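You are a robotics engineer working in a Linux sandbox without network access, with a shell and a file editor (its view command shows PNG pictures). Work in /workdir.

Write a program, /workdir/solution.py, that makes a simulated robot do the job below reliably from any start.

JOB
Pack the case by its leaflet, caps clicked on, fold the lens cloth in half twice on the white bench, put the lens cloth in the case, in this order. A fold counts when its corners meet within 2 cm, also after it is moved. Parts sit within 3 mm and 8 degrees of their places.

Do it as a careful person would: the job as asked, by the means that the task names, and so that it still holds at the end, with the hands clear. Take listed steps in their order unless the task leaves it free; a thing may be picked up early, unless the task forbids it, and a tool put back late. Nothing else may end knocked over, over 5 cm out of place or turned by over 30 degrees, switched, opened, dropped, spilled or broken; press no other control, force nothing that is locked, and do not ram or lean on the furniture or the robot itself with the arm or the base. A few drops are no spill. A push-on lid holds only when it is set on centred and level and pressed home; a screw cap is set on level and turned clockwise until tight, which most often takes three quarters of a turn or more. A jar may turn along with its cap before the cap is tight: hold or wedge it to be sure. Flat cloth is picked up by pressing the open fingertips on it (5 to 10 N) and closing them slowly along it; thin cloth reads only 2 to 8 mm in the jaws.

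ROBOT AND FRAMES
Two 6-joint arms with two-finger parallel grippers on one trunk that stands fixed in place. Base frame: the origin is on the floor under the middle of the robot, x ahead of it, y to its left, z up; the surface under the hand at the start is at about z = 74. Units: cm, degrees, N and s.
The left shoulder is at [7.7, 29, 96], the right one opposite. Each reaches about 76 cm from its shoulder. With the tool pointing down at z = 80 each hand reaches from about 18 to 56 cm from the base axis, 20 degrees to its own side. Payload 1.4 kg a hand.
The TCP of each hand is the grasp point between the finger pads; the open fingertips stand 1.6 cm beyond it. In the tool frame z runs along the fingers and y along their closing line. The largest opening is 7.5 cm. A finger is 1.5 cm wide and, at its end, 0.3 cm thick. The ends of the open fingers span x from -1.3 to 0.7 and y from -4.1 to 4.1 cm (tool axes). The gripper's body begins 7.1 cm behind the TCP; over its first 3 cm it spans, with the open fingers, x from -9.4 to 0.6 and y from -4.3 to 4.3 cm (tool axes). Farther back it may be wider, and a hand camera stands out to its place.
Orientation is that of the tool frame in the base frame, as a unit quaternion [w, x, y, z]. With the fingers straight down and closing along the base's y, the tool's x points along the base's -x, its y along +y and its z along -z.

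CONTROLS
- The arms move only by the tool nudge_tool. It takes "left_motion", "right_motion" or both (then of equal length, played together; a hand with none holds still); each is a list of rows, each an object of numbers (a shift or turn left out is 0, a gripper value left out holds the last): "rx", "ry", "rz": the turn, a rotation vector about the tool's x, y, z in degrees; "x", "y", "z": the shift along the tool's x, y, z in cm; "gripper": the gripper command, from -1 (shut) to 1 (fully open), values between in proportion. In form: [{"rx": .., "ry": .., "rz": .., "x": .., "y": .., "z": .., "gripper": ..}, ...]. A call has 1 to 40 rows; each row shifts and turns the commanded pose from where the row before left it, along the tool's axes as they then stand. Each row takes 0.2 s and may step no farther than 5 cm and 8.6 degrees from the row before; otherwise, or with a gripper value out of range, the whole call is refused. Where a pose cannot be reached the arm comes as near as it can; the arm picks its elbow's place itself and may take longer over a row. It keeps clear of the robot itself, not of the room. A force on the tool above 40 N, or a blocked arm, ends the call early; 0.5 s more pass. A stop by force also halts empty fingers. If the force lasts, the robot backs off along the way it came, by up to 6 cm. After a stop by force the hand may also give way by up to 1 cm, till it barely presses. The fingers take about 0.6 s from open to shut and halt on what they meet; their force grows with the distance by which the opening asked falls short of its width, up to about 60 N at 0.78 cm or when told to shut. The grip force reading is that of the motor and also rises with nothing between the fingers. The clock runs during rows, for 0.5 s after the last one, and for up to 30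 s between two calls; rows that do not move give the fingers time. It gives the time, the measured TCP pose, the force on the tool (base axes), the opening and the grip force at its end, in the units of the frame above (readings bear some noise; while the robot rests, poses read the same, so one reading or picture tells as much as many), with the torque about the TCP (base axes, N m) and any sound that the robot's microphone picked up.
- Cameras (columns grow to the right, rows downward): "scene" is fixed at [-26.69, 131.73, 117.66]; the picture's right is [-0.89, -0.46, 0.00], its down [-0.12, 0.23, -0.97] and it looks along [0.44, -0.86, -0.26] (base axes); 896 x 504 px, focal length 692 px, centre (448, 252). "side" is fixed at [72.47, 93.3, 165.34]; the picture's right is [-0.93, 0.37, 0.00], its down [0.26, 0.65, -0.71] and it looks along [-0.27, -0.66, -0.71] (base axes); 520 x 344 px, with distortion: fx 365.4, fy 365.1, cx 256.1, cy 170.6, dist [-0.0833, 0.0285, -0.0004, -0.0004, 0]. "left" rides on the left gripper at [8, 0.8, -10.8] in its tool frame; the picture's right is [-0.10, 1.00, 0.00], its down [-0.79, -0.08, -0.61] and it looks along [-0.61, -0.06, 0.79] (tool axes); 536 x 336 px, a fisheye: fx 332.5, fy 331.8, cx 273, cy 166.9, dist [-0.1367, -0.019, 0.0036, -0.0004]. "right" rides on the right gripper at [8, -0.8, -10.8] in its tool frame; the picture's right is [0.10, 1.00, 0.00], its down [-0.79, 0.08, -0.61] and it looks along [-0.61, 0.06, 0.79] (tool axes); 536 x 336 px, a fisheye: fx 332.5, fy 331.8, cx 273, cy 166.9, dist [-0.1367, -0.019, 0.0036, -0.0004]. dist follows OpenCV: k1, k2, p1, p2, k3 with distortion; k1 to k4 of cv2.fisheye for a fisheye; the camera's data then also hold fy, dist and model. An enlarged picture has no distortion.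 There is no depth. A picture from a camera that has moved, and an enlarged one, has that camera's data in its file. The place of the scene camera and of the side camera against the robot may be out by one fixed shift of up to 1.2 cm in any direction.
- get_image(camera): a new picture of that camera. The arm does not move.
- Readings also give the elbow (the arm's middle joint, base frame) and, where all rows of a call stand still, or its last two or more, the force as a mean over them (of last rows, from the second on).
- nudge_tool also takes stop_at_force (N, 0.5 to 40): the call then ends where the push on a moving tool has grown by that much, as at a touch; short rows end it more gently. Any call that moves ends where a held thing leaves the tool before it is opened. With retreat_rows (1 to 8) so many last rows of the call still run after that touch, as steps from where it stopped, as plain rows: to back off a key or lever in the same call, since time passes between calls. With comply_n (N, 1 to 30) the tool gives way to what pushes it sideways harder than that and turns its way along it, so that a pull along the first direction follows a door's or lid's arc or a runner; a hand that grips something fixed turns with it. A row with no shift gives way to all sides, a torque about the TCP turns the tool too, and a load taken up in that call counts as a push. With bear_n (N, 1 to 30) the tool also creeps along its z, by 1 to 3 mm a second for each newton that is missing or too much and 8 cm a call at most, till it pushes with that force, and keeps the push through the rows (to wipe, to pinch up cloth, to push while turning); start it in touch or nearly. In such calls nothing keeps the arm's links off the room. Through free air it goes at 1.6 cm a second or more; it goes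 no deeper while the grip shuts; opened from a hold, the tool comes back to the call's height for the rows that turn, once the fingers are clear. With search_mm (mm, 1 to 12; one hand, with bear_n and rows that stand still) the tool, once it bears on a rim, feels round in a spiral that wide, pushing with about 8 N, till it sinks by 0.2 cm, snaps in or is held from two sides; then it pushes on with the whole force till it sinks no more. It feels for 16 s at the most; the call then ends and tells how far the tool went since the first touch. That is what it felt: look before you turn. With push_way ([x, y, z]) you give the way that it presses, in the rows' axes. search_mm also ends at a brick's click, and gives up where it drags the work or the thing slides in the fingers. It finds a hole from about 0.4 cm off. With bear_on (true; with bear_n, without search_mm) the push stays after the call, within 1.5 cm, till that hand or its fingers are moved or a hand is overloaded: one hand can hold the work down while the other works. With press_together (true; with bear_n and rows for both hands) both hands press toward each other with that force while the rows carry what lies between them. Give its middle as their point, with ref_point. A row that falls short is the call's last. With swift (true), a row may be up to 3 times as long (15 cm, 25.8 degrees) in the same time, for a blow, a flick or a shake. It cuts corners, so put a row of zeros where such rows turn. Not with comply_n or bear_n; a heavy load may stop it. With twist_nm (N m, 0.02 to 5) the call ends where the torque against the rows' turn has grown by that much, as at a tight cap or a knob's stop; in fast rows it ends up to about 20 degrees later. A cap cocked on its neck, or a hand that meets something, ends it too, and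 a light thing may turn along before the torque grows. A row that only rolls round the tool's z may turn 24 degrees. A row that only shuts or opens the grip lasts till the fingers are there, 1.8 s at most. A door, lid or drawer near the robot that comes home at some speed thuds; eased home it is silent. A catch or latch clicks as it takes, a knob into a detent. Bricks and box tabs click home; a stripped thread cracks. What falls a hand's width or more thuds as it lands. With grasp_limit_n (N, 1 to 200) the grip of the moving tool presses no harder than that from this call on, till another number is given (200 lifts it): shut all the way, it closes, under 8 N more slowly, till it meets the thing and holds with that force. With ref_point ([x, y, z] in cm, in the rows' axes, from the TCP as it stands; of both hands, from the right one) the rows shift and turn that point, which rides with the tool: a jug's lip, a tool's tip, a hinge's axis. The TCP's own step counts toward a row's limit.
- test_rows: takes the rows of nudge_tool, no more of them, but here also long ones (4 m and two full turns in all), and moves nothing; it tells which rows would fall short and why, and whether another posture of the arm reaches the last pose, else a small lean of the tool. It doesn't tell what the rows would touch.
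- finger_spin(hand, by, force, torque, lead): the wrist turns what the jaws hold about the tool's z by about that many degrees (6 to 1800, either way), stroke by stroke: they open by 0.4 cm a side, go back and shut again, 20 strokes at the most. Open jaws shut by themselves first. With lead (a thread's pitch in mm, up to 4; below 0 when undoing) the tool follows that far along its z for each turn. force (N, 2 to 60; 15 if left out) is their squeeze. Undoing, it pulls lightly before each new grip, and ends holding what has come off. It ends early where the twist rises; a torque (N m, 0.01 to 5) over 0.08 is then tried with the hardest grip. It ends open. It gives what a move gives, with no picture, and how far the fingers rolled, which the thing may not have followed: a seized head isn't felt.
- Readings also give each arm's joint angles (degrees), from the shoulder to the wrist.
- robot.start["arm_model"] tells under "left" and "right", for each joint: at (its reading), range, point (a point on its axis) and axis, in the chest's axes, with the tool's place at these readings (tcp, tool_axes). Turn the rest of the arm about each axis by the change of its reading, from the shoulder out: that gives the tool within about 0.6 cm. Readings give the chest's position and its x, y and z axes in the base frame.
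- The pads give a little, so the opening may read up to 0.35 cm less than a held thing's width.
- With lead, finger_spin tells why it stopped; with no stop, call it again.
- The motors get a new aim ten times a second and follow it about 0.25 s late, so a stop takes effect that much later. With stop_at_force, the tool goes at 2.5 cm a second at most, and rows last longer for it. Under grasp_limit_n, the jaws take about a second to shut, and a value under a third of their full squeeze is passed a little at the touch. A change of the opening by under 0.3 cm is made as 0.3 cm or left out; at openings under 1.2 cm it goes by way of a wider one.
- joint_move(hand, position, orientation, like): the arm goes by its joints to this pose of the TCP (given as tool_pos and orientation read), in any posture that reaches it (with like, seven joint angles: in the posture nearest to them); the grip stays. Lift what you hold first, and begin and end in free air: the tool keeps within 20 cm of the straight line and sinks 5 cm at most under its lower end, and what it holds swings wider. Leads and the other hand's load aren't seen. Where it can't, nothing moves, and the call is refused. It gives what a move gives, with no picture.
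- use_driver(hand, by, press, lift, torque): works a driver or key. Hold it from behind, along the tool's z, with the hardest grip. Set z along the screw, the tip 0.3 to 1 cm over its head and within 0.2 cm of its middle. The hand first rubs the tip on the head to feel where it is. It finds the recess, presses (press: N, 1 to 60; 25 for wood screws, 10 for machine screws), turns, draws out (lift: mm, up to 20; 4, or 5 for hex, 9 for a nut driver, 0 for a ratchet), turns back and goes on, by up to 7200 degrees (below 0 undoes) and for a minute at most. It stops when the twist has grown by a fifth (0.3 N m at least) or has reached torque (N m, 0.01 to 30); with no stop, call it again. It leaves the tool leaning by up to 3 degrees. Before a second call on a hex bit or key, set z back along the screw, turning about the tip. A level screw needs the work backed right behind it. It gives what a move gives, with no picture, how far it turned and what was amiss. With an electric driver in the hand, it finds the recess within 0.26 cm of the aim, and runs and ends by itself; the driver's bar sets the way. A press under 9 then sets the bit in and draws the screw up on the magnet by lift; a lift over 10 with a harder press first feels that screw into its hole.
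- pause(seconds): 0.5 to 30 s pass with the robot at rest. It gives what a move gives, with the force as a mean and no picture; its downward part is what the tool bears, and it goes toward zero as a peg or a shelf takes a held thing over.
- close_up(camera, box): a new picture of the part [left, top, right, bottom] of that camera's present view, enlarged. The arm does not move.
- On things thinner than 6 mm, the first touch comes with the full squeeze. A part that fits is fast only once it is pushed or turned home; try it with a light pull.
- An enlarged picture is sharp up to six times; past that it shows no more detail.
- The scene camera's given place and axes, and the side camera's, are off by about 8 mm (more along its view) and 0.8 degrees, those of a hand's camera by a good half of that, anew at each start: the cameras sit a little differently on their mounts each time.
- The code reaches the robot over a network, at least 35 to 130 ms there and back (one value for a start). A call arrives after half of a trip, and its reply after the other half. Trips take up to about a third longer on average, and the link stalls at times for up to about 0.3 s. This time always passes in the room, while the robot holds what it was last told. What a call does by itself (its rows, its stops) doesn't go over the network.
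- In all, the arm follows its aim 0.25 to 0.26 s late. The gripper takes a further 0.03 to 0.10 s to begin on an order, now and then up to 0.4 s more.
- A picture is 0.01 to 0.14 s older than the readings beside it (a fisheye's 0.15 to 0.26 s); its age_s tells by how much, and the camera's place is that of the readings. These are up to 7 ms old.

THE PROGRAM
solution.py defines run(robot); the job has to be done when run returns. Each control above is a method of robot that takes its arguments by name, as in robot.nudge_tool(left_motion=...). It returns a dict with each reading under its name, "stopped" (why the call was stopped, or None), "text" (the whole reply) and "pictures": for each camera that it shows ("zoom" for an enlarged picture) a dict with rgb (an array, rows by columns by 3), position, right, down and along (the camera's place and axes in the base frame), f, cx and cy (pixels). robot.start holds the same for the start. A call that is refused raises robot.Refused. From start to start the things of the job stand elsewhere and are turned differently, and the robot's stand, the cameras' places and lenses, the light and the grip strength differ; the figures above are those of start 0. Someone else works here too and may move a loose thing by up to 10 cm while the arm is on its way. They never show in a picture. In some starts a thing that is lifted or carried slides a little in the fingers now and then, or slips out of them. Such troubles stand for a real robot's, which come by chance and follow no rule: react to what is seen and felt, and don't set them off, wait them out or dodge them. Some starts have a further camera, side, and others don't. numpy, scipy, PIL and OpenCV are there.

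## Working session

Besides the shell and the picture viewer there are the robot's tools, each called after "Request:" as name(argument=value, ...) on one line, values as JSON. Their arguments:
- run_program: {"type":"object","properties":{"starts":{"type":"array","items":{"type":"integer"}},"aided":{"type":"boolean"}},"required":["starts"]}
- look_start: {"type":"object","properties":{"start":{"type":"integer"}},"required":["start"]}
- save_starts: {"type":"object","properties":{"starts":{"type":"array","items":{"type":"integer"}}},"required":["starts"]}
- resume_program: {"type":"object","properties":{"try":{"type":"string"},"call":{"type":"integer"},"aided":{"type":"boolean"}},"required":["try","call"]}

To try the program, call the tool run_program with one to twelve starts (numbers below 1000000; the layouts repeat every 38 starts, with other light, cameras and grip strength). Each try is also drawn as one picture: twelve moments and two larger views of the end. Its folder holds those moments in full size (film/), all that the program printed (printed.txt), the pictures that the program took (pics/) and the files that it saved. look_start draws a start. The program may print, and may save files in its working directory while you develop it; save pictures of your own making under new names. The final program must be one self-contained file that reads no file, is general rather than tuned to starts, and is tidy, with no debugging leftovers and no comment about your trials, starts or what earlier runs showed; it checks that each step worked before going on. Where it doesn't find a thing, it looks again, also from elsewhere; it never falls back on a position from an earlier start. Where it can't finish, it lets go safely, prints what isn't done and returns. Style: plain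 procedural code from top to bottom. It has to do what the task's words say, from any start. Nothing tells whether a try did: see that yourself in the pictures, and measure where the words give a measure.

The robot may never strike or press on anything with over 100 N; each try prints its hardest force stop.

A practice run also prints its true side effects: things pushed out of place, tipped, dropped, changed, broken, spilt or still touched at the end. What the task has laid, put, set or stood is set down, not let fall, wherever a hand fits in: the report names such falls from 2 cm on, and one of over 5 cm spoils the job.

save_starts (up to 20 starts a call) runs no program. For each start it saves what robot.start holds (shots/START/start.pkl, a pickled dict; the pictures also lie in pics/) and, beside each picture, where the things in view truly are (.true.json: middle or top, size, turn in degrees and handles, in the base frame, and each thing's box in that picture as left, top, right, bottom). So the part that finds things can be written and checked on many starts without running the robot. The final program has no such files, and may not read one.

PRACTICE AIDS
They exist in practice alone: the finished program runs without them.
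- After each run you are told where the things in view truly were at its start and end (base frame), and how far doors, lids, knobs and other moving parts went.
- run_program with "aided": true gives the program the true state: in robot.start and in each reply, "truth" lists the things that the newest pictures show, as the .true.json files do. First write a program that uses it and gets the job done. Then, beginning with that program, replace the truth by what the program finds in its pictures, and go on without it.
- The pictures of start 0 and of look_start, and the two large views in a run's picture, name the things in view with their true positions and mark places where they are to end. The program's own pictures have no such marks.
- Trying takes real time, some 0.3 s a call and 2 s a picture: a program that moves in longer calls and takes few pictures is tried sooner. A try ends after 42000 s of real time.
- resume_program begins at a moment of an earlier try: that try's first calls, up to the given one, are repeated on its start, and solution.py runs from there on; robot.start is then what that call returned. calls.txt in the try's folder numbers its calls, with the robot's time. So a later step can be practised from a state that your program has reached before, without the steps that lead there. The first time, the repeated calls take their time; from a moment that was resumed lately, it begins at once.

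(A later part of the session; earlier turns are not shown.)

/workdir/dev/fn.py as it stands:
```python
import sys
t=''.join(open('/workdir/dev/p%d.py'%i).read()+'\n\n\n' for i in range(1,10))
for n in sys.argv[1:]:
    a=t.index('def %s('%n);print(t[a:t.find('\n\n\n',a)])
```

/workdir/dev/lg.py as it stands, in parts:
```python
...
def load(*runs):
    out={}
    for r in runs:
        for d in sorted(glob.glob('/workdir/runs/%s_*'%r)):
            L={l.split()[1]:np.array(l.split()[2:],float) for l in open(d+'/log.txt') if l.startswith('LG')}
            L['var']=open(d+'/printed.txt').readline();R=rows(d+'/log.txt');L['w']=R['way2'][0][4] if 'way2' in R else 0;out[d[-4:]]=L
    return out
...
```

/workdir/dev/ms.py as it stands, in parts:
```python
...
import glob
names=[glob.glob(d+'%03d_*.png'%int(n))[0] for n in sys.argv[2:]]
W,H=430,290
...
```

View /workdir/v/a.png

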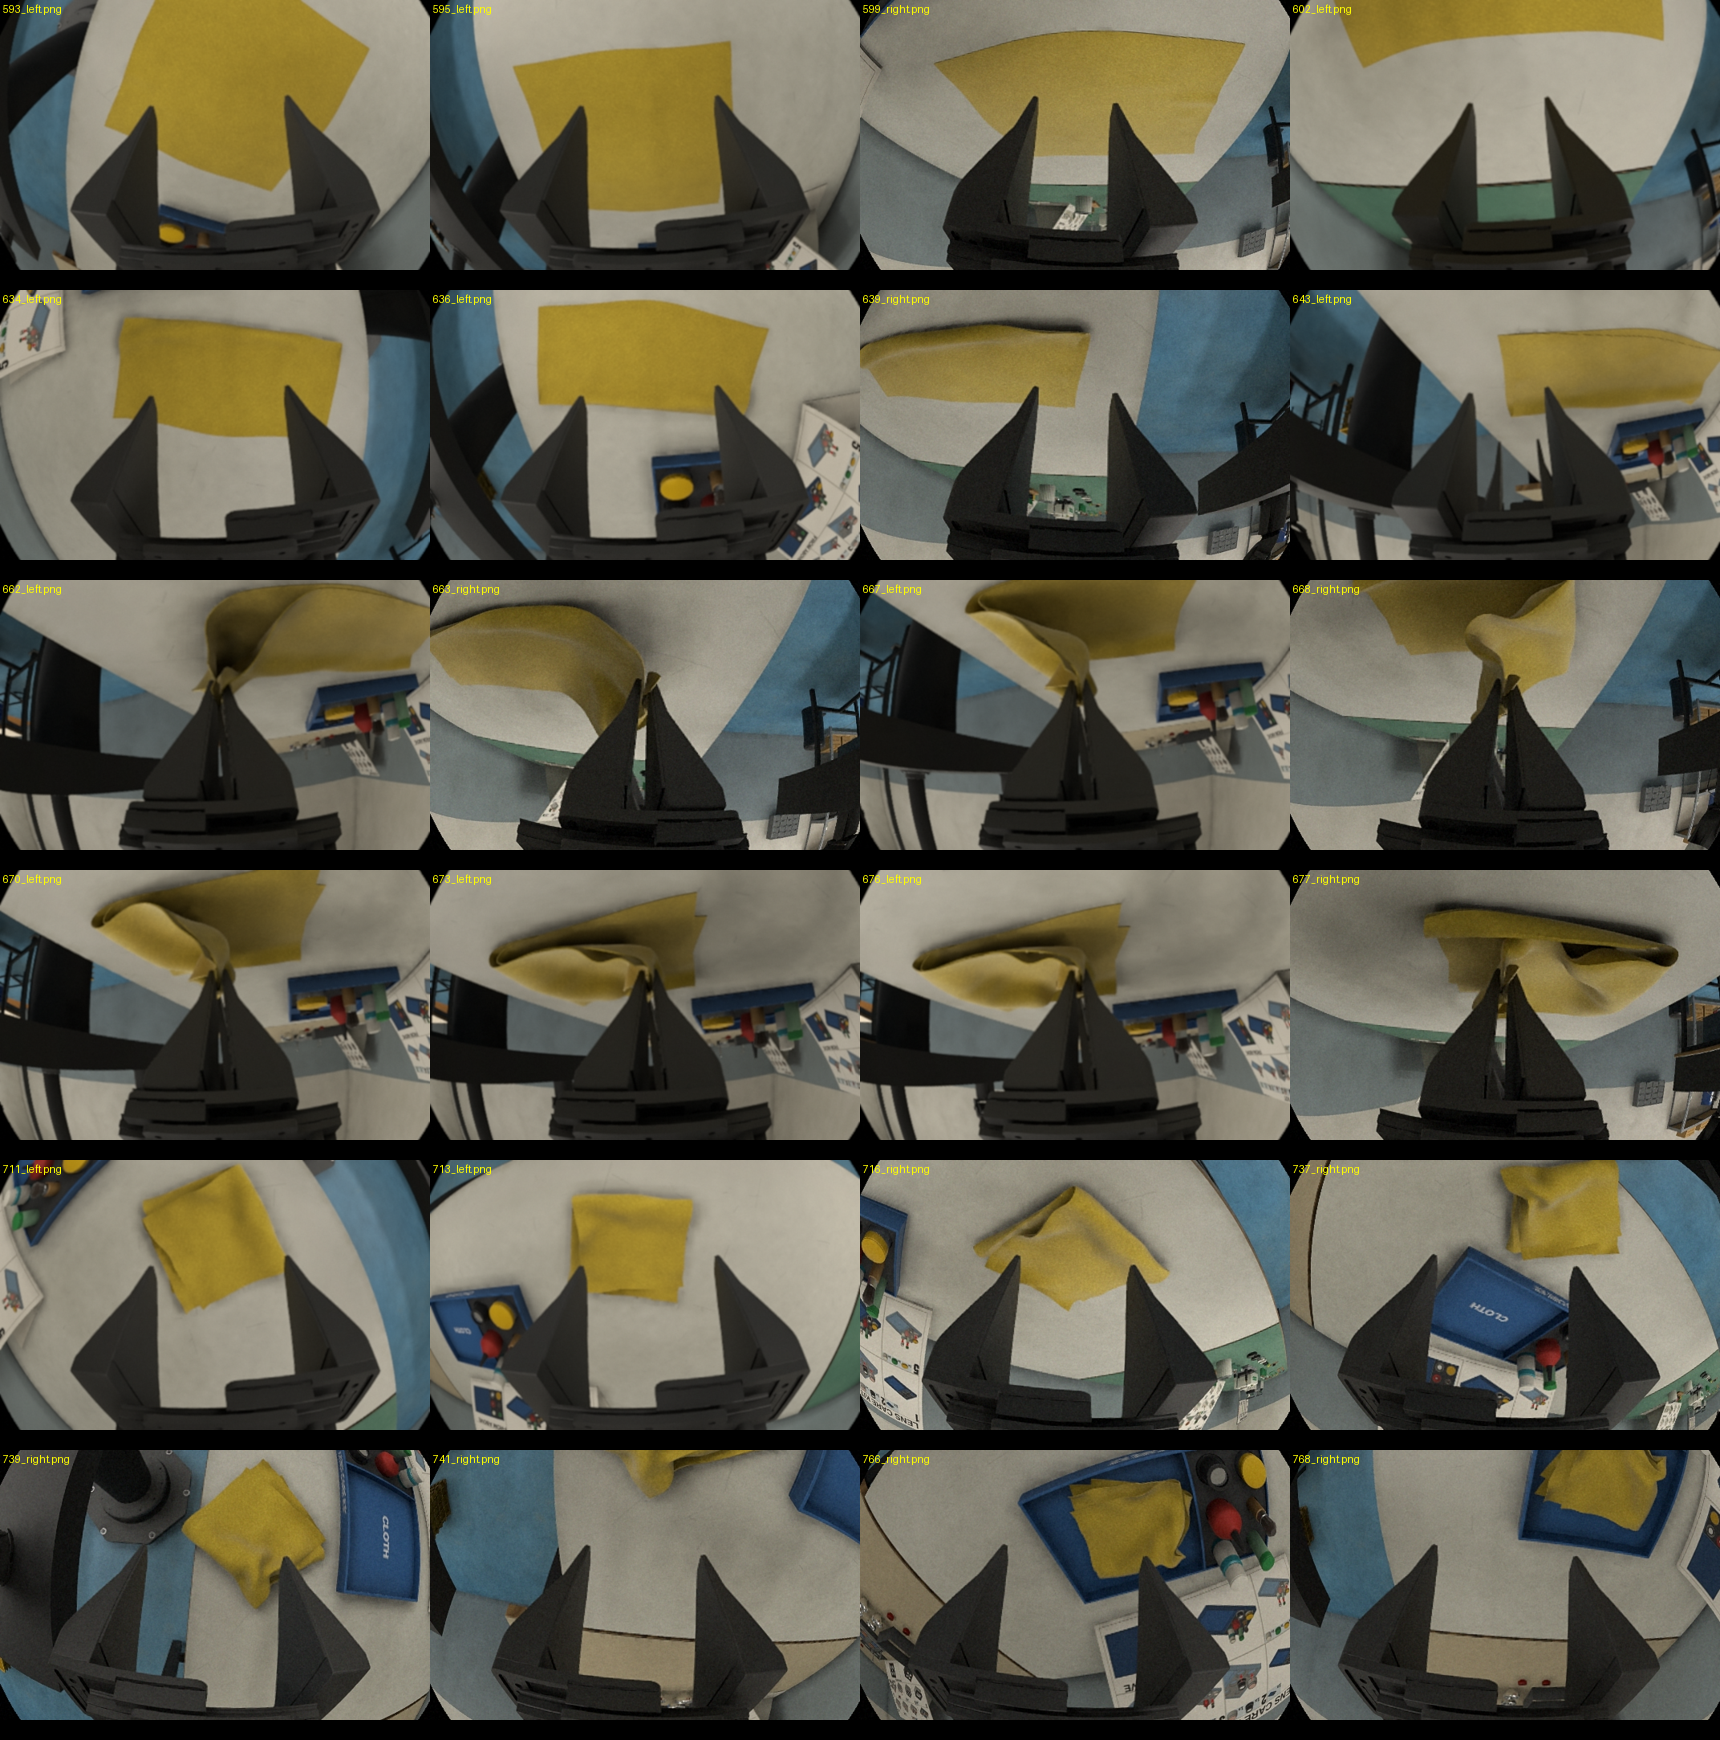

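```bash
cd /workdir/dev; python3 fn.py bring_near upright_lean view_from_above aim_between see_corner glide settle press; ls ../runs/133_start4572 ../runs/133_start4572/film; cat ../runs/133_start4572/pics/602_left.json; cat ../runs/133_start4572/pics/599_right.json
```

```text
def bring_near(piece, effort):
    """Slides the flat cloth to where both hands reach the ends of its midline, if that is worth the effort."""
    middle, line, width, length = piece
    options = [(flat_costs(*piece)[0] - effort, middle, line)]
    for goal_line in range(70, 111, 10):
        middles = free_places(goal_line, width - 1, length - 1, 1.5)
        gap = middles[:, 1] - abs(direction(goal_line)) @ [length, width] / 2 - W['scene']['case'][1, 3] - CASE_HALF[1]
        cost = flat_costs(middles, goal_line, width, length) + norm(middles - middle) / 40 + np.exp(-gap / 1.5)
        options += [(c + abs(goal_line - line) / 100, m, goal_line) for c, m in zip(cost, middles)]
    goal, goal_line = cheapest(options, 'reach the cloth with both hands')
    note(('aim', 'near', piece, goal, goal_line, W['front']))
    if goal is not middle:
        slide(piece, goal, goal_line)
    return goal is not middle
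def upright_lean(hand, place, yaw, fence):
    return UPRIGHT[lean_costs(hand, way_points(place, 0, HOVER), yaw, UPRIGHT, fence=fence, leeway=SQUARE)[0].sum(0).argmin()]
def view_from_above(hand, down, places):
    """Takes a picture of the places and then hovers over the pose."""
    travel(hand, pose_to_see(hand, down, places), 4)
    view = look(hand)
    glide(hand, shift(z=4) @ down)
    return view
def aim_between(hand, down, piece):
    """Moves the pose for a pinch at the hand's side of the flat cloth till it is midway between the two corners."""
    line, place, out = piece[1], (down @ TIP)[:2, 3], direction(piece[1]) * SIDE[hand]
    corners, side, ahead = spots(piece, [1, -1], SIDE[hand]), spots(piece, 0, SIDE[hand]), direction(line - 90)
    view = view_from_above(hand, down, corners)
    seen = [see_corner(view, corner, bearing(corner - piece[0])) for corner in corners]
    edge = see_edge(view, side - 2.5 * ahead, 5 * ahead, -out)
    moves = [found - corner for found, corner in zip(seen, corners) if found is not None]
    note(('aim', hand, *seen, edge))
    if edge is None and not moves:
        raise Trouble('the cloth is not where it was')
    if len(moves) == 2 and abs((moves[0] - moves[1]) @ ahead) > 2:      # one of them does not lie flat
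        moves = [min(moves, key=lambda move: abs(move @ ahead))]
    moved = np.mean(moves or [np.zeros(2)], 0)
    outward = (moved @ out if edge is None else -edge) - INSET[hand]
    return shift(*side - place + (moved @ ahead + PAST[hand]) * ahead + outward * out) @ down
def see_corner(view, place, course, leg=1.5, height=.15):
    """The corner of the cloth that lies near the place and points along the course, or None if it is hidden.

    It is the corner of the right angle that just holds the cloth's tip, over legs of the given length.
    """
    steps = np.arange(-3 - leg, 4, .05)
    places = place + steps[:, None, None] * direction(course - 45) + steps[:, None] * direction(course + 45)
    pixels = project(view, np.dstack([places, np.full(places.shape[:2], BENCH + height)]))
    seen = usable(view, pixels)
    yellow = ((yellowness(sample(view['image'], pixels)) > .5) & seen).astype(np.uint8)
    cells = np.argwhere(cv2.morphologyEx(yellow, cv2.MORPH_OPEN, np.ones((5, 5))))
    if not len(cells):
        return None
    i, j = cells[cells.sum(1) > cells.sum(1).max() - leg / .05].max(0)
    plain = 10 < min(i, j) and max(i, j) < len(steps) - 6 and seen[norm(places - places[i, j]) < .7].all()
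    return places[i, j] if plain else None
def glide(hand, T, step=3.0, width=None):
    return follow({hand: path_to(tool_now(hand), T, step, 2.5 * step)}, width)
def settle(hand, goal, grip=np.eye(4), within=(.1, .1, .2, 1.5, 1.5, 3), tries=8):
    """Brings the frame grip to the goal although the joints stick and slip, by moving few of them at a time."""
    extra = np.zeros(6)
    for _ in range(tries):
        miss = miss_of(hand, goal, grip) / within
        if max(norm(miss[:2]), *abs(miss[2:])) < 1:
            return True
        q = read_joints(hand)
        now = tool_now(hand)
        J = jacobian(hand, joints_for(hand, now), shift(*(now @ grip)[:3, 3])) / np.array(within)[:, None]
        options = []
        for subset in range(1, 64):
            moving = np.array([subset >> i & 1 for i in range(6)], bool)
            K = J * moving
            step = np.linalg.solve(K.T @ K + .05 * np.eye(6), K.T @ miss)
            step = np.sign(step) * np.maximum(abs(step), np.minimum(SLACK, .3))
            options.append((((miss - K @ step) ** 2).sum() + ((K * np.minimum(SLACK, .3) / 2) ** 2).sum(), step))
        step = min(options, key=lambda option: option[0])[1]
        if not send({hand: [q + step + W['sag'][hand] + np.sign(step) * (SLACK + extra)]}):
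            return False
        learn_sag(hand, q)
        stuck = (step != 0) & ((read_joints(hand) - q) * np.sign(step) < .12)
        extra = np.where(stuck, np.minimum(extra + .1, .6), 0)
    return False
def press(hand, grip, force):
    """Pushes the frame grip straight down with the force."""
    start, end = joints_for(hand, W['command'][hand]), read_joints(hand) + leads(hand, grip, np.array([0, 0, -force]))
    return send({hand: [start + (end - start) * k for k in (.34, .67, 1, 1)]})
../runs/133_start4572:
calls.txt
film
film.png
pics
printed.txt
solution.py

../runs/133_start4572/film:
00_0s.png
01_41s.png
02_88s.png
03_109s.png
04_157s.png
05_217s.png
06_302s.png
07_421s.png
08_592s.png
09_715s.png
10_840s.png
11_937s.png
{"position": [48.38, 29.55, 91.19], "right": [-0.9863, 0.165, 0.0097], "down": [0.101, 0.555, 0.8256], "along": [0.1309, 0.8153, -0.5641], "f": 332.5, "cx": 273.0, "cy": 166.9, "fy": 331.8, "dist": [-0.1367, -0.019, 0.0036, -0.0004], "model": "fisheye", "age_s": 0.22}{"position": [45.76, -0.64, 87.83], "right": [-0.976, 0.2068, -0.0689], "down": [0.0098, 0.3576, 0.9338], "along": [0.2177, 0.9107, -0.3511], "f": 332.5, "cx": 273.0, "cy": 166.9, "fy": 331.8, "dist": [-0.1367, -0.019, 0.0036, -0.0004], "model": "fisheye", "age_s": 0.228}
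```

```bash
cd /workdir/dev; cat > cd.py <<'E'
import sys,glob,re
for d in sorted(glob.glob('/workdir/runs/%s_start*'%sys.argv[1])):
    L=[l.split() for l in open(d+'/calls.txt') if re.match(r'\d',l)]
    t=[0]+[float(l[1]) for l in L]
    last=max(i for i,l in enumerate(L) if l[3]=='close_up')
    out=[]
    for i in range(last+1,len(L)):
        out.append('|' if L[i][3]=='get_image' else ('J' if L[i][3]=='joint_move' else '')+'%.1f'%(t[i+1]-t[i]))
    print(d[-4:],last+2,' '.join(out[:int(sys.argv[2])]))
E
python3 cd.py 133 80
```

```text
4560 451 7.2 7.5 | 4.1 | 4.2 | 6.4 0.8 3.8 J0.8 2.2 J0.8 1.2 5.9 | 2.7 | 4.4 | 3.2 0.8 3.0 J0.8 2.2 J0.8 1.2 3.2 | 2.2 | 8.7 | 8.8 6.2 | 0.8 6.7 | 0.8 1.2 0.7 0.8 0.8 1.4 1.5 1.8 1.7 1.4 14.2 1.5 1.4 0.8 1.2 1.3 1.4 1.0 1.1 3.1 7.4 1.4 1.6 1.6 1.5 1.6 1.8 1.8 6.7 7.1 7.6 | 8.5 | 4.5 5.9 | 1.0 4.1 | 1.0
4563 544 6.7 6.0 | 4.4 | 2.3 | 4.5 | 8.7 0.8 3.9 J0.8 2.2 J0.9 1.2 4.6 | 4.1 | 1.6 | 3.5 0.8 3.3 J0.8 2.2 J0.9 1.2 4.1 | 9.0 | 2.3 | 8.7 6.8 | 1.1 7.7 | 0.8 1.4 0.8 1.4 2.0 1.2 1.2 1.4 9.5 1.4 1.4 0.8 1.3 1.4 1.4 1.0 1.3 3.1 6.3 1.5 1.7 1.8 1.5 1.6 1.9 2.0 6.3 6.9 6.7 | 8.8 | 1.3 | 4.3 7.1 | 1.1 4.1
4566 973 7.4 6.9 | 2.0 | 2.2 | 8.9 | 6.4 0.8 3.5 J0.8 2.1 J0.8 1.2 5.7 | 4.2 | 3.9 0.8 3.2 J0.8 2.2 J0.7 1.2 3.1 | 2.1 | 2.3 | 8.7 | 8.8 6.7 | 1.0 6.6 | 0.8 1.2 1.4 1.8 1.9 1.7 1.7 2.7 4.8 1.3 1.4 1.0 1.2 1.3 1.4 1.0 1.0 3.3 6.3 2.3 1.5 1.7 1.4 1.8 1.8 2.0 5.9 6.7 6.9 | 1.4 | 7.5 6.1 | 1.0 3.8 | 0.9
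4569 488 6.8 3.8 | 4.3 | 3.4 | 10.9 6.7 | 1.0 7.5 | 0.9 1.2 0.8 0.8 0.8 0.8 1.2 2.2 1.2 1.2 1.9 14.6 1.4 1.4 1.3 1.2 1.4 1.4 1.0 1.0 3.2 6.9 2.2 1.6 1.7 1.4 1.6 1.8 1.8 6.2 6.8 7.0 | 8.7 | 4.3 6.3 | 0.8 3.6 | 1.2 1.2 0.8 1.4 1.4 1.2 1.1 1.4 3.4 1.4 1.4 1.4 1.4 1.4 1.6 | | 2.2 1.2 1.9 | | 1.2 | | 1.2
4572 520 7.0 7.0 | 4.3 | 3.1 | 5.1 0.7 3.6 J0.8 2.2 J0.8 1.1 5.3 | 8.7 | 3.5 0.8 3.3 J0.7 2.2 J0.8 1.2 3.2 | 5.6 | 2.3 | 9.5 7.4 | 1.1 6.7 | 1.0 1.2 1.0 2.0 2.0 1.8 1.7 2.0 16.3 2.0 1.3 0.8 1.2 1.3 1.4 1.3 1.4 3.2 7.4 1.4 1.6 1.6 1.6 1.6 1.8 2.0 6.3 7.1 7.6 | 8.7 | 4.8 6.2 | 0.8 3.8 | 1.1 1.2 0.8 0.8 1.2
4575 487 7.8 7.8 | 4.4 | 4.5 0.8 4.2 J0.9 2.2 J0.8 1.2 3.4 | 6.6 | 2.6 | 12.8 6.4 | 1.0 7.2 | 0.9 1.2 0.8 0.8 0.8 0.8 0.8 0.8 0.8 0.8 1.9 1.4 1.2 0.8 1.8 1.4 10.5 1.4 1.4 0.8 1.2 1.4 1.4 1.1 1.3 3.4 6.6 2.2 1.6 1.7 1.4 1.7 1.8 2.0 6.2 6.5 7.0 | 8.6 | 4.3 6.4 | 0.8 3.4 | 1.1 1.2 0.8 0.8 0.8 1.2 1.4 1.2 1.2 1.4
4578 465 6.9 3.0 | 4.3 | 4.7 0.8 4.0 J0.8 2.2 J0.8 1.2 3.0 | 1.4 | 8.7 | 1.4 | 12.9 6.6 | 1.1 7.1 | 0.8 1.2 0.8 1.4 2.1 1.7 1.7 1.8 10.8 1.9 1.8 1.6 1.2 1.4 1.4 1.0 1.2 3.3 7.4 1.4 1.6 1.6 1.4 1.8 1.8 1.9 5.9 6.7 4.5 | 4.3 | 7.6 6.7 | 0.8 4.3 | 1.0 1.4 0.8 0.8 1.2 1.4 1.3 1.1 1.4 3.4 1.4 1.4 1.9 J0.8 J0.8 1.0
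4581 416 6.6 2.8 | 3.9 | 4.5 | 5.0 0.8 3.3 J0.8 2.2 J0.8 1.3 4.9 | 3.0 | 4.9 | 3.5 | 3.4 0.8 3.0 J0.9 2.2 J0.8 1.2 3.0 | 4.2 | 2.4 | 3.3 0.8 3.1 J0.8 2.3 J0.8 1.2 3.3 | 4.0 | 5.7 | 9.4 6.5 | 0.9 7.6 | 1.0 1.3 0.8 0.8 0.8 1.8 1.5 1.2 1.2 2.0 6.3 1.4 1.5 0.8 1.2 1.4 1.4 1.1 1.2 3.1 5.2 1.7 1.6 1.9 1.4 1.7
4584 447 7.0 6.9 | 2.1 | 8.8 | 1.6 | 6.3 0.8 3.4 J0.8 2.3 J0.7 1.2 3.1 | 4.5 | 4.2 | 3.1 0.8 3.4 J0.8 2.2 J0.7 1.2 3.3 | 3.3 | 2.3 | 11.7 6.9 | 1.1 7.2 | 0.9 1.2 0.8 1.0 1.1 1.4 1.2 1.1 1.4 9.8 1.3 1.4 0.8 1.2 1.3 1.4 1.0 1.2 3.4 6.8 2.2 1.6 1.7 1.6 1.6 1.8 2.0 6.6 6.9 4.1 | 8.2 | 8.1 6.3 | 0.8 3.5 |
4587 506 5.7 | 4.4 | 2.6 | 3.7 0.8 3.4 J0.7 2.2 J0.8 1.1 3.2 | 3.0 | 4.2 0.8 2.9 J0.8 2.1 J0.8 1.2 2.6 | 3.2 | 7.7 | 9.3 7.1 | 0.9 6.6 | 1.0 1.2 1.3 1.4 1.1 1.2 2.1 7.0 1.4 1.3 0.8 1.1 1.4 1.3 1.1 1.1 3.1 6.3 1.4 1.6 1.8 1.3 1.6 1.8 1.8 7.4 6.8 3.9 | 8.2 | 8.1 6.6 | 0.8 3.4 | 0.9 1.2 0.8 0.7 1.2 1.3 1.2
4590 445 6.3 6.5 | 2.2 | 4.5 | 4.7 | 5.9 0.7 3.7 J0.8 2.2 J0.7 1.2 5.9 | 1.7 | 7.0 | 7.6 | 10.7 6.2 | 0.9 8.1 | 0.8 1.2 1.6 1.4 1.1 1.2 1.9 20.7 1.4 1.3 0.8 1.2 1.3 1.4 0.9 1.2 3.2 7.4 1.5 1.6 1.6 1.4 1.6 1.8 2.0 7.9 6.2 5.0 | 4.3 | 3.9 5.8 | 0.9 3.8 | 1.0 1.1 0.8 0.7 0.8 0.7 0.8 0.8 0.7 1.2 1.3 1.2 1.1
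4593 512 6.6 6.1 | 4.3 | 2.2 | 4.3 0.7 3.4 J0.8 2.2 J0.8 1.2 2.9 | 4.5 | 2.3 | 10.7 6.5 | 1.0 7.8 | 0.8 1.2 1.7 1.3 1.2 0.9 0.8 1.2 1.3 6.4 1.4 1.4 0.8 1.1 1.4 1.4 0.9 1.3 1.6 1.2 1.4 6.5 1.4 0.9 1.2 1.3 1.0 1.0 3.2 7.0 1.6 1.6 1.8 1.4 1.6 1.8 2.0 7.7 6.6 7.2 | 8.8 | 4.8 5.8 | 0.8 4.0 | 1.1 1.1 0.8 1.2 1.4
```

```bash
cd /workdir/dev; python3 fn.py flat_costs joint_room joints_for motor_angles anchor call learn_sag leads tool_now miss_of read_joints; grep -n "^[A-Z_, ]* = " p3.py p1.py
```

```text
def flat_costs(middles, line, width, length):
    """For each middle of the flat cloth, the cost of folding it there; it must not hang over the bench's edge."""
    room = middles[..., 0] - abs(direction(line)) @ [width, length] / 2 - W['front']
    return both_cost(middles, line, width - sum(INSET.values()), HOVER) + np.exp(-room / 1.2) / 2
def joint_room(hand, T):
    """How many degrees the nearest joint stays from its limit or the elbow from straight."""
    q = np.array([joints_for(hand, T), joints_for(hand, shift(*-W['drift'][hand]) @ T) - W['offset'][hand]])
    return np.minimum(np.minimum(q - LIMITS[:, 0], LIMITS[:, 1] - q).min(-1), (q[..., 2] - 22) / 2).min(0)
def joints_for(hand, T):
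    """Joint angles for one pose or an array of poses; the elbow is past straight where the arm is too short."""
    s = SIDE[hand]
    x, z, p = T[..., :3, 0], T[..., :3, 2], T[..., :3, 3]
    wrist = p - 16.63 * z - 4.4 * x - [6, 30 * s, 96]
    azimuth = np.arctan2(wrist[..., 1], wrist[..., 0])
    c, n = np.cos(azimuth), np.sin(azimuth)
    z_out, z_side = z[..., 0] * c + z[..., 1] * n, z[..., 1] * c - z[..., 0] * n
    x_out, x_side = x[..., 0] * c + x[..., 1] * n, x[..., 1] * c - x[..., 0] * n
    dip = np.arctan2(-z[..., 2], z_out)
    dip = np.where(dip < -np.pi / 2, dip + 2 * np.pi, dip)
    swing = np.arcsin(np.clip(z_side, -1, 1))
    r = np.hypot(wrist[..., 0], wrist[..., 1]) - 2 - 7.4 * np.cos(dip)
    h = wrist[..., 2] + 7.4 * np.sin(dip)
    k = (r * r + h * h - UPPER_ARM ** 2 - FOREARM ** 2) / (2 * UPPER_ARM * FOREARM)
    bend = np.arccos(np.clip(k, -1, 1))
    shoulder = np.arctan2(r, h) - np.arctan2(FOREARM * np.sin(bend), UPPER_ARM + FOREARM * np.cos(bend))
    elbow = bend - ELBOW_BEND
    roll = np.arctan2(np.cos(swing) * x_side - np.sin(swing) * (x_out * np.cos(dip) - x[..., 2] * np.sin(dip)),
                      -x_out * np.sin(dip) - x[..., 2] * np.cos(dip))
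    return np.degrees(np.stack([-s * azimuth, shoulder, elbow + np.pi / 2 - 3 * np.maximum(k - 1, 0),
                                dip - shoulder - elbow, np.pi / 2 + s * swing, -s * roll], -1))
def motor_angles(hand, T):
    """What the joints read when the tool really is at the pose, or as near to it as they go."""
    q = real = within_limits(joints_for(hand, T))
    for _ in range(4):
        q = within_limits(real - joint_error(hand, steering(hand, q)))
    return q
def anchor(hand, command):
    """Commands a pose by the joints, after which the commanded pose is known exactly; if refused, it is adrift."""
    W['command'][hand] = command
    W['adrift'].add(hand)
    with contextlib.suppress(Trouble):
        call('joint_move', hand=hand, position=command[:3, 3].tolist(), like=np.insert(joints_for(hand, command), 2, 0).tolist(),
             orientation=np.roll(Rotation.from_matrix(command[:3, :3]).as_quat(), 1).tolist())
        W['adrift'].remove(hand)
def call(tool_name, **arguments):
    try:
        W['reply'] = getattr(W['robot'], tool_name)(**arguments)
    except W['robot'].Refused as refusal:
        raise Trouble('the robot refused a move: %s' % refusal)
    W['heard'] += ' '.join(line for line in W['reply']['text'].split('\n') if line.startswith('heard'))
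    return W['reply']
def learn_sag(hand, before):
    """Updates the middle of each joint's dead band from a move in free air that began at these angles."""
    q, sag = read_joints(hand), W['sag'][hand]
    lag = joints_for(hand, W['command'][hand]) - q
    found = np.where(abs(q - before) > .12, lag - SLACK * np.sign(q - before), np.clip(sag, lag - SLACK, lag + SLACK))
    W['sag'][hand] = np.clip(sag + .3 * (found - sag), -1.5, 1.5)
def leads(hand, grip, forces):
    """By how much each joint's command has to lead for the frame grip to push with each force."""
    lead = strain(hand, grip, forces)
    return W['sag'][hand] + lead + SLACK * np.tanh(lead)
def tool_now(hand):
    """Where the tool really is, by the calibration."""
    q = read_joints(hand)
    return forward(hand, q + joint_error(hand, steering(hand, q)))
def miss_of(hand, goal, grip):
    """Shift and turn (base axes) still needed to bring the frame grip, which rides on the tool, to the goal."""
    now = tool_now(hand) @ grip
    v = between(now, goal)
    return np.r_[now[:3, :3] @ v[:3], now[:3, :3] @ v[3:]]
def read_joints(hand):
    """The joints' readings, refined by the finer reading of the tool's place."""
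    q = np.delete(W['reply'][hand + '_joint angles'], 2)
    here = forward(hand, q)[:3, 3]
    J = jacobian(hand, q, shift(*here))[:3]
    return q + J.T @ np.linalg.solve(J @ J.T + .03 * np.eye(3), W['reply'][hand + '_tool_pos'] - here)
p3.py:3:SLACK = np.array([.15, .9, .3, .45, .45, .4])       # degrees by which each joint trails its command
p3.py:4:STIFFNESS = np.array([1.4, 1.4, 1.4, .175, .175, .175])     # N m per degree
p3.py:122:        J = jacobian(hand, joints_for(hand, now), shift(*(now @ grip)[:3, 3])) / np.array(within)[:, None]
p3.py:126:            K = J * moving
p1.py:13:BENCH = 74.0
p1.py:14:SIDE, OTHER = {'left': 1.0, 'right': -1.0}, {'left': 'right', 'right': 'left'}
p1.py:15:LIMITS = np.array([[-148, 173], [-88, 118], [2, 175], [-88, 88], [2, 178], [-118, 118]], float)
p1.py:16:UPPER_ARM, FOREARM, ELBOW_BEND = 26.4, np.hypot(24.5, 6.0), np.arctan2(24.5, 6.0)
p1.py:17:FULL_OPEN = 7.5
p1.py:20:COLOUR = {
p1.py:27:PROFILE = {
p1.py:44:SHAPE = {name: np.array([p[:2] for p in outline], float) for name, outline in PROFILE.items()}
p1.py:47:CASE_HALF, CASE_RIM, DIVIDER, FOAM_TOP, CASE_FLOOR = np.array([9.7, 16.1]), 2.22, 2.42, 1.76, .42
p1.py:48:FOAM_MIDDLE, FOAM_HALF = np.array([0, 9.49]), np.array([9.34, 6.24])
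p1.py:49:BAY_MIDDLE = np.array([0, -6.4])
p1.py:50:POCKET = {'loupe': (-6.2, 6.4, 2.15), 'tin': (-6.2, 12.6, 2.35), 'blower': (0, 6.4, 1.95),
p1.py:53:W = {}      # the robot, its latest readings and all that is known about the scene
p1.py:67:    T = np.eye(4)
p1.py:87:    D = inv(A) @ B
p1.py:126:        R = rot(a * angle)
p1.py:127:        T = T @ pose(R, p - R @ p)
p1.py:179:    J = jacobian(hand, q, shift(*here))[:3]
```

```bash
cd /workdir/dev; cat > ov.py <<'E'
"""top-down views: ov.py RUN_startN n1 n2 ..."""
import sys,glob,json,numpy as np,cv2
d='/workdir/runs/'+sys.argv[1]+'/pics/'
def proj(c,P):
    R=np.array([c['right'],c['down'],c['along']]);p=(P-c['position'])@R.T
    r=np.hypot(p[...,0],p[...,1]);th=np.arctan2(r,p[...,2]);k=c['dist']
    t=th*(1+k[0]*th**2+k[1]*th**4+k[2]*th**6+k[3]*th**8);t=np.where(th>1.25,99,t)
    return (c['cx']+c['f']*t*p[...,0]/r).astype('f4'),(c['cy']+c['fy']*t*p[...,1]/r).astype('f4')
def top(im,c,m,h,s):
    g=np.arange(-h,h,s);X,Y=np.meshgrid(m[0]-g,m[1]-g,indexing='ij')
    return cv2.remap(im,*proj(c,np.dstack([X,Y,X*0+74.3])),cv2.INTER_CUBIC),X,Y
T=[]
for n in sys.argv[2:]:
    f=glob.glob(d+'%03d_*.png'%int(n))[0];c=json.load(open(f[:-3]+'json'));im=cv2.imread(f)
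    a,X,Y=top(im,c,(50,0),60,.5);a=a.astype(int);y=(a[...,2]-a[...,0]>50)&(a[...,1]-a[...,0]>35)
    a,_,_=top(im,c,(np.median(X[y]),np.median(Y[y])),20,40/560)
    cv2.putText(a,f.split('/')[-1],(3,14),0,.5,(0,0,255));T.append(a[:560,:560])
while len(T)%3:T.append(T[0]*0)
cv2.imwrite('/workdir/v/a.png',np.vstack([np.hstack(T[i:i+3]) for i in range(0,len(T),3)]))
E
python3 ov.py 133_start4572 595 599 602 634 643 670 713 739 766
```

```text
(no output)
```

View /workdir/v/a.png

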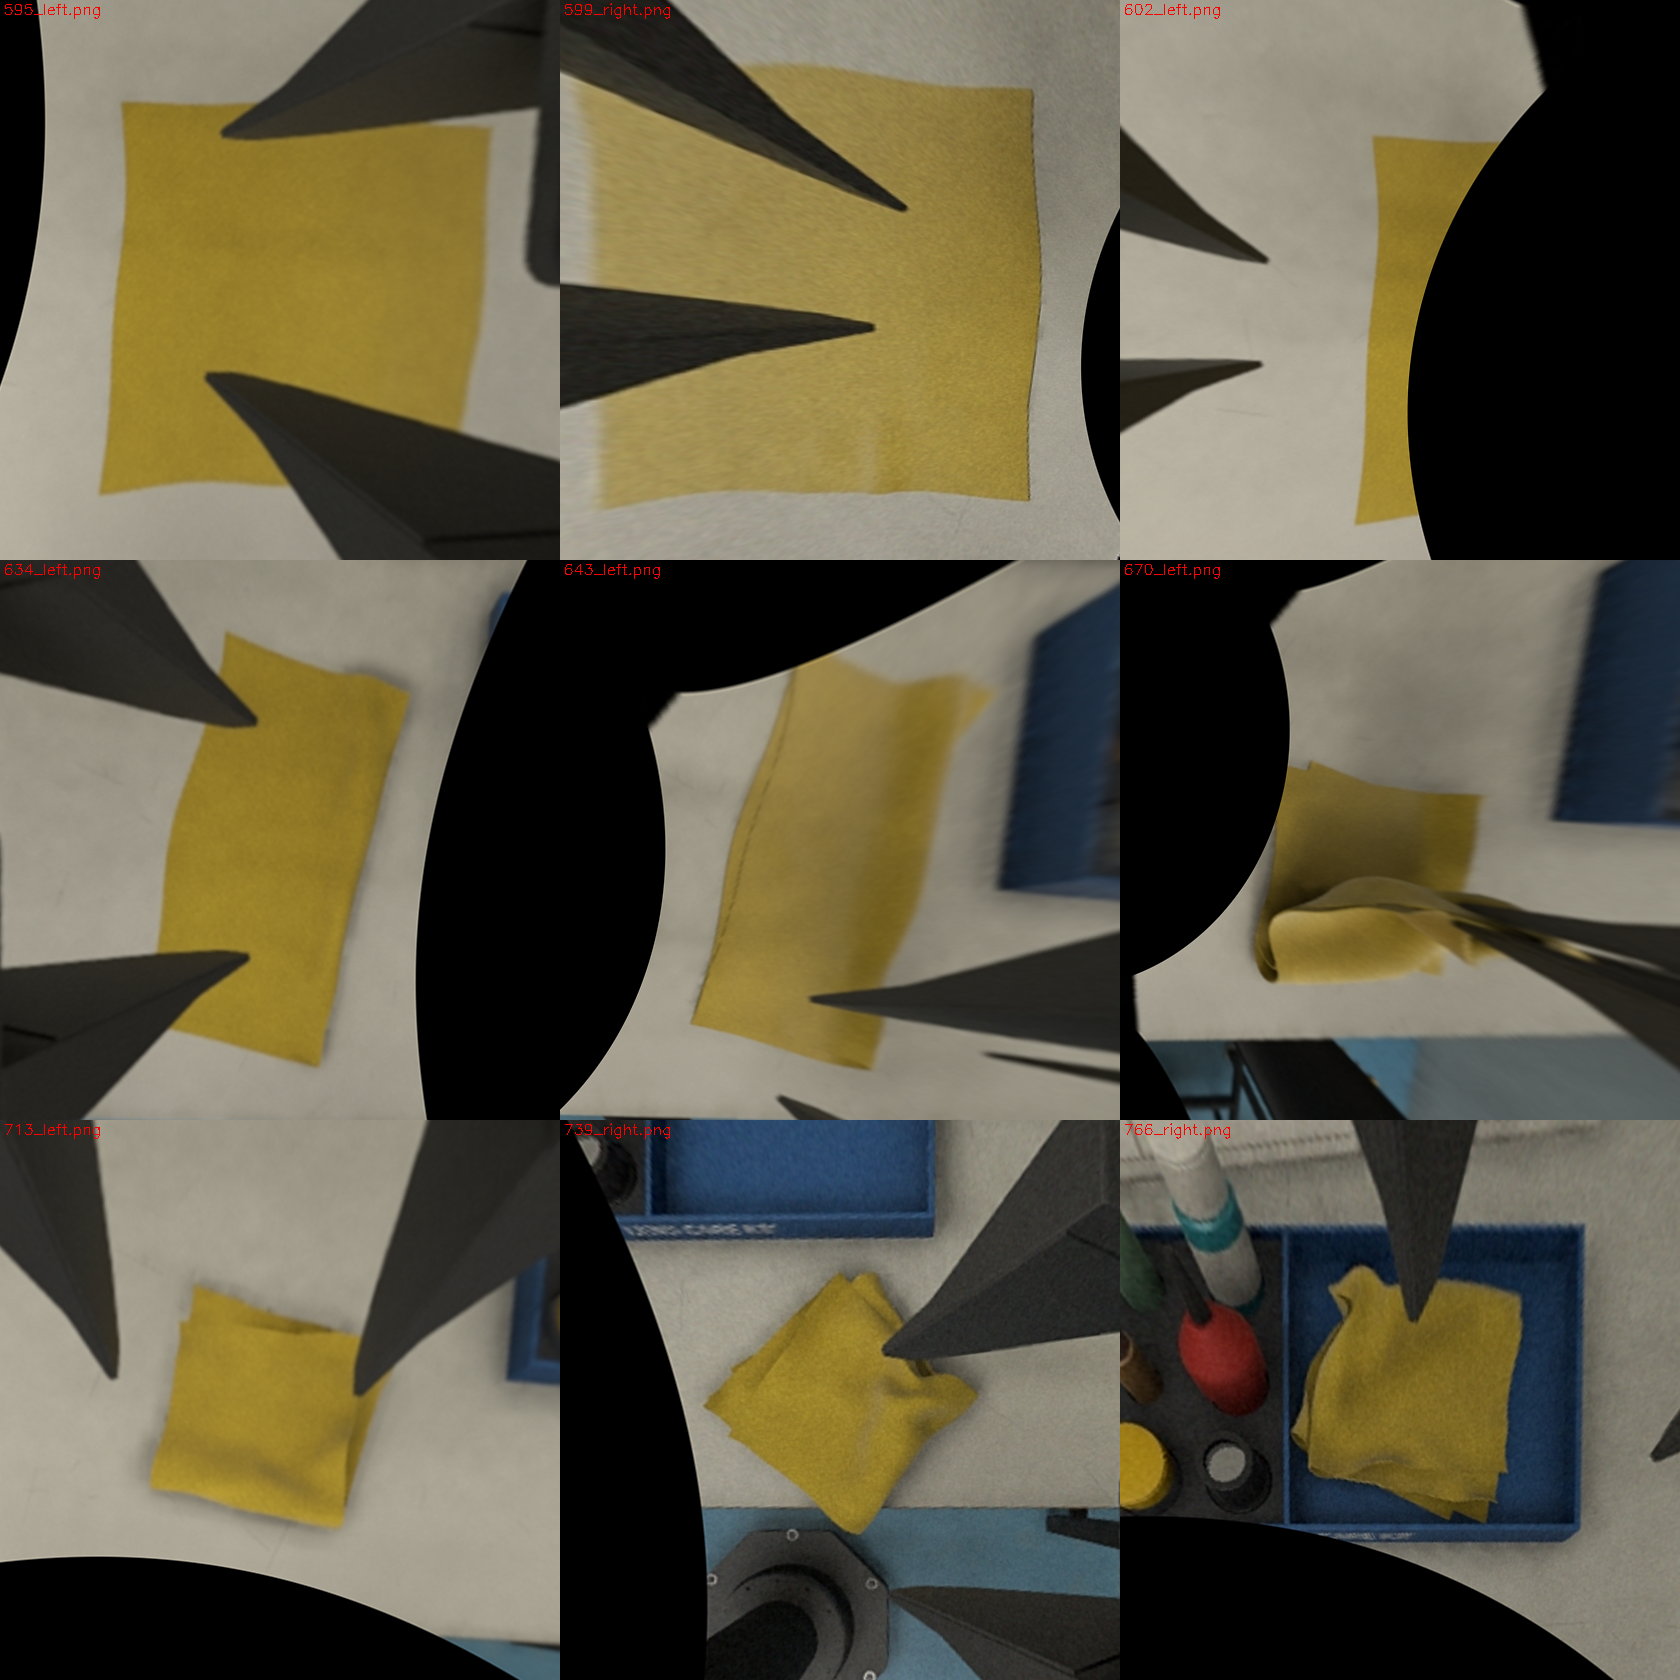

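```bash
cd /workdir/dev; cat sc9.py; python3 sc9.py 129 130 132 2>&1 | cut -c1-200; grep -l "4530 L" /tmp/bash_jobs.*/*/stdout 2>/dev/null | head; ls /tmp/bash_jobs.*/ | wc -l
```

```text
import stg,glob,re,sys,numpy as np
L=[]
for r in sys.argv[1:]:
  for d in sorted(glob.glob('/workdir/runs/%s_*'%r)):
    try:
        t=open(d+'/log.txt').read();R=stg.rows(d+'/log.txt')
        g=np.array(re.search(r'fold 1 gap (\S+) (\S+) shear (\S+) (\S+)',open(d+'/printed.txt').read()).groups(),float)
        b=re.findall(r'behind (\S+) (\S+)',t);u,v,z,m,*o=R['rel2'][0];zs=R['shut2'][0]
    except Exception as e: continue
    L.append((-g[3],d.split('/')[-1].replace('_start',':')+' s '+stg.f(-g[3])+' g '+stg.f(g[0],g[1])+' z %.1f %.1f w %.2f'%(zs[2][1],zs[2][2],zs[4])+' b '+' '.join(x+'/'+y for x,y in b).replace('0.0/','0/').replace('/0.0','')+' |03 %s 12 %s P %s z %.1f %.1f = %.1f'%(stg.f(u[0]-u[3],v[0]-v[3]),stg.f(u[1]-u[2],v[1]-v[2]),stg.f((u[1]+u[2]-u[0]-u[3])/2,(v[1]+v[2]-v[0]-v[3])/2),z[1],z[2],m)))
for s,l in sorted(L): print(l)
129:5205 s -.7 g +.4 -1.2 z 0.8 1.0 w 0.35 b 0 |03 -.6 +1.2 12 +4.4 -.4 P -.9 +.3 z 1.2 1.2 = 4.4
129:5175 s -.5 g +.1 -.9 z 0.6 0.0 w 0.31 b 0 |03 -.3 +2.0 12 +1.1 +.8 P -2.0 +1.2 z 1.3 1.5 = 3.5
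129:5184 s -.4 g +2.2 -.1 z 0.2 0.9 w 0.35 b 1.0 0 |03 -.6 +2.7 12 +1.7 -.9 P -1.2 +1.7 z 1.5 0.7 = 4.1
129:5196 s -.1 g +.7 -.2 z 0.3 0.1 w 0.41 b 0 |03 +.5 +.8 12 +1.3 -.2 P -.2 +.6 z 1.0 1.4 = 1.8
129:5179 s +.1 g +.3 -.3 z 0.3 0.0 w 0.44 b 0 |03 +.2 +.4 12 +.3 -.1 P -.2 -.4 z 1.0 1.2 = 1.3
129:5172 s +.2 g +.2 -.5 z 0.7 1.3 w 0.40 b 0 |03 +.3 +.5 12 +.4 -.3 P +.5 -.3 z 1.1 0.8 = 1.3
129:5194 s +.2 g +.2 -.1 z 0.4 0.0 w 0.39 b 0 |03 +.4 +.3 12 +.3 -.2 P +.0 -.1 z 1.0 1.3 = 1.2
132:5310 s +.2 g +.6 -.2 z 0.2 0.1 w 0.42 b 3.0/3.0 0 |03 +.9 +.4 12 +.9 +.0 P +.2 +.6 z 1.1 1.4 = 1.7
132:5286 s +.3 g +.7 +.0 z 0.2 0.1 w 0.42 b 3.0/3.0 0 |03 +.6 +1.0 12 +.3 -.1 P +.8 +.2 z 1.2 1.0 = 1.9
132:5291 s +.3 g +.0 -.5 z 0.4 0.1 w 0.46 b 2.0/2.0 0 |03 +.3 +.2 12 +.3 -.3 P +1.1 -.4 z 1.1 1.4 = 1.8
132:5304 s +.3 g +.6 +.2 z 0.1 0.1 w 0.40 b 3.0/3.0 0 |03 -2.1 +3.2 12 +2.2 -.3 P -3.0 -1.2 z 1.1 0.8 = 5.1
132:5313 s +.3 g -.0 -.2 z 0.1 0.1 w 0.42 b 3.0/2.0 0 |03 -.5 +1.2 12 +1.0 +.3 P +.9 +1.4 z 0.7 0.7 = 2.6
132:5319 s +.3 g +.6 -.1 z 0.2 0.0 w 0.49 b 2.0/2.0 0 |03 +.3 +.7 12 +1.1 -.6 P -.3 -.1 z 0.9 1.3 = 1.5
129:5177 s +.4 g -.3 -.1 z 0.6 0.1 w 0.48 b 0 |03 +.4 -.1 12 +.2 -.4 P +.2 +.5 z 0.9 1.2 = 1.3
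129:5198 s +.4 g +.1 -.3 z 0.3 0.0 w 0.47 b 0 |03 +.4 +.2 12 +.5 +.0 P -.6 +1.3 z 1.1 1.3 = 2.0
129:5199 s +.4 g -.0 -.2 z 0.4 0.1 w 0.48 b 0 |03 +.3 +.2 12 +.3 -.1 P -.2 -.5 z 1.1 1.4 = 1.4
129:5201 s +.4 g +.5 -.3 z 0.4 0.1 w 0.39 b 0 |03 +.2 +.7 12 +.3 -.1 P -.0 +1.3 z 1.0 1.1 = 2.0
132:5298 s +.4 g +.3 -.1 z 0.5 0.0 w 0.38 b 2.0/2.0 0 |03 +.6 +.4 12 +.7 +.4 P -.1 +.3 z 1.0 1.2 = 1.3
132:5315 s +.4 g +.1 -.1 z 0.3 0.0 w 0.47 b 2.0/2.0 0 1.0 0 |03 +.6 +1.0 12 +1.5 -.4 P -.2 +1.3 z 1.3 1.4 = 2.5
132:5293 s +.5 g +.1 -.1 z 0.2 0.1 w 0.32 b 3.0/3.0 0 |03 +.5 +.4 12 +.6 -.1 P +.2 +.0 z 1.2 1.4 = 1.3
132:5308 s +.5 g +.1 -.1 z 0.5 0.1 w 0.40 b 2.0/2.0 0 |03 +.4 +.2 12 +.4 +.1 P +.1 +.5 z 1.1 1.4 = 1.5
129:5190 s +.6 g -.7 -.3 z 0.3 0.1 w 0.34 b 0 |03 +.8 -.5 12 +.6 -.4 P -.1 +1.0 z 0.6 0.9 = 1.8
132:5312 s +.7 g +.3 +.0 z 1.8 0.4 w 0.92 b 3.0/2.0 1.0 0.99 1.0 0/0.3 0.01 |03 -1.3 +2.8 12 +.8 +.3 P -.3 +.6 z 1.3 0.7 = 3.1
132:5316 s +.7 g -.5 -.1 z 0.2 0.1 w 0.43 b 3.0/2.0 0 |03 +.5 +.0 12 -.1 +.3 P +.1 -.6 z 0.4 0.7 = 1.0
1
```

```bash
cd /workdir/dev; cat > sq1.py <<'E'
"""sheet of the left picture after the scoop's test lift"""
import sys,glob,re,cv2,numpy as np,json
def pairs(d):
    F=sorted((int(f.split('/')[-1].split('_')[0]),f) for f in glob.glob(d+'/pics/*.png'))
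    z=max([n for n,f in F if 'zoom' in f]+[0]);out=[]
    for (a,f),(b,g) in zip(F,F[1:]):
        if a>z and b==a+1 and 'left' in f and 'right' in g: out.append((a,f,g))
    return out
if __name__=='__main__':
    T=[]
    for r in sys.argv[1:]:
        for d in sorted(glob.glob('/workdir/runs/%s_start*'%r)):
            P=pairs(d)
            if len(P)<5: continue
            a=cv2.imread(P[-5][1])[:190,170:450].copy()
            a=(255*(a/255.)**.7).astype('u1')
            cv2.putText(a,d[-4:]+' %d n%d'%(P[-5][0],len(P)),(3,180),0,.5,(0,0,255),2);T.append(a)
    while len(T)%6:T.append(T[0]*0)
    cv2.imwrite('/workdir/v/a.png',np.vstack([np.hstack(T[i:i+6]) for i in range(0,len(T),6)]))
E
python3 sq1.py 133 131 129 132
```

```text
(no output)
```

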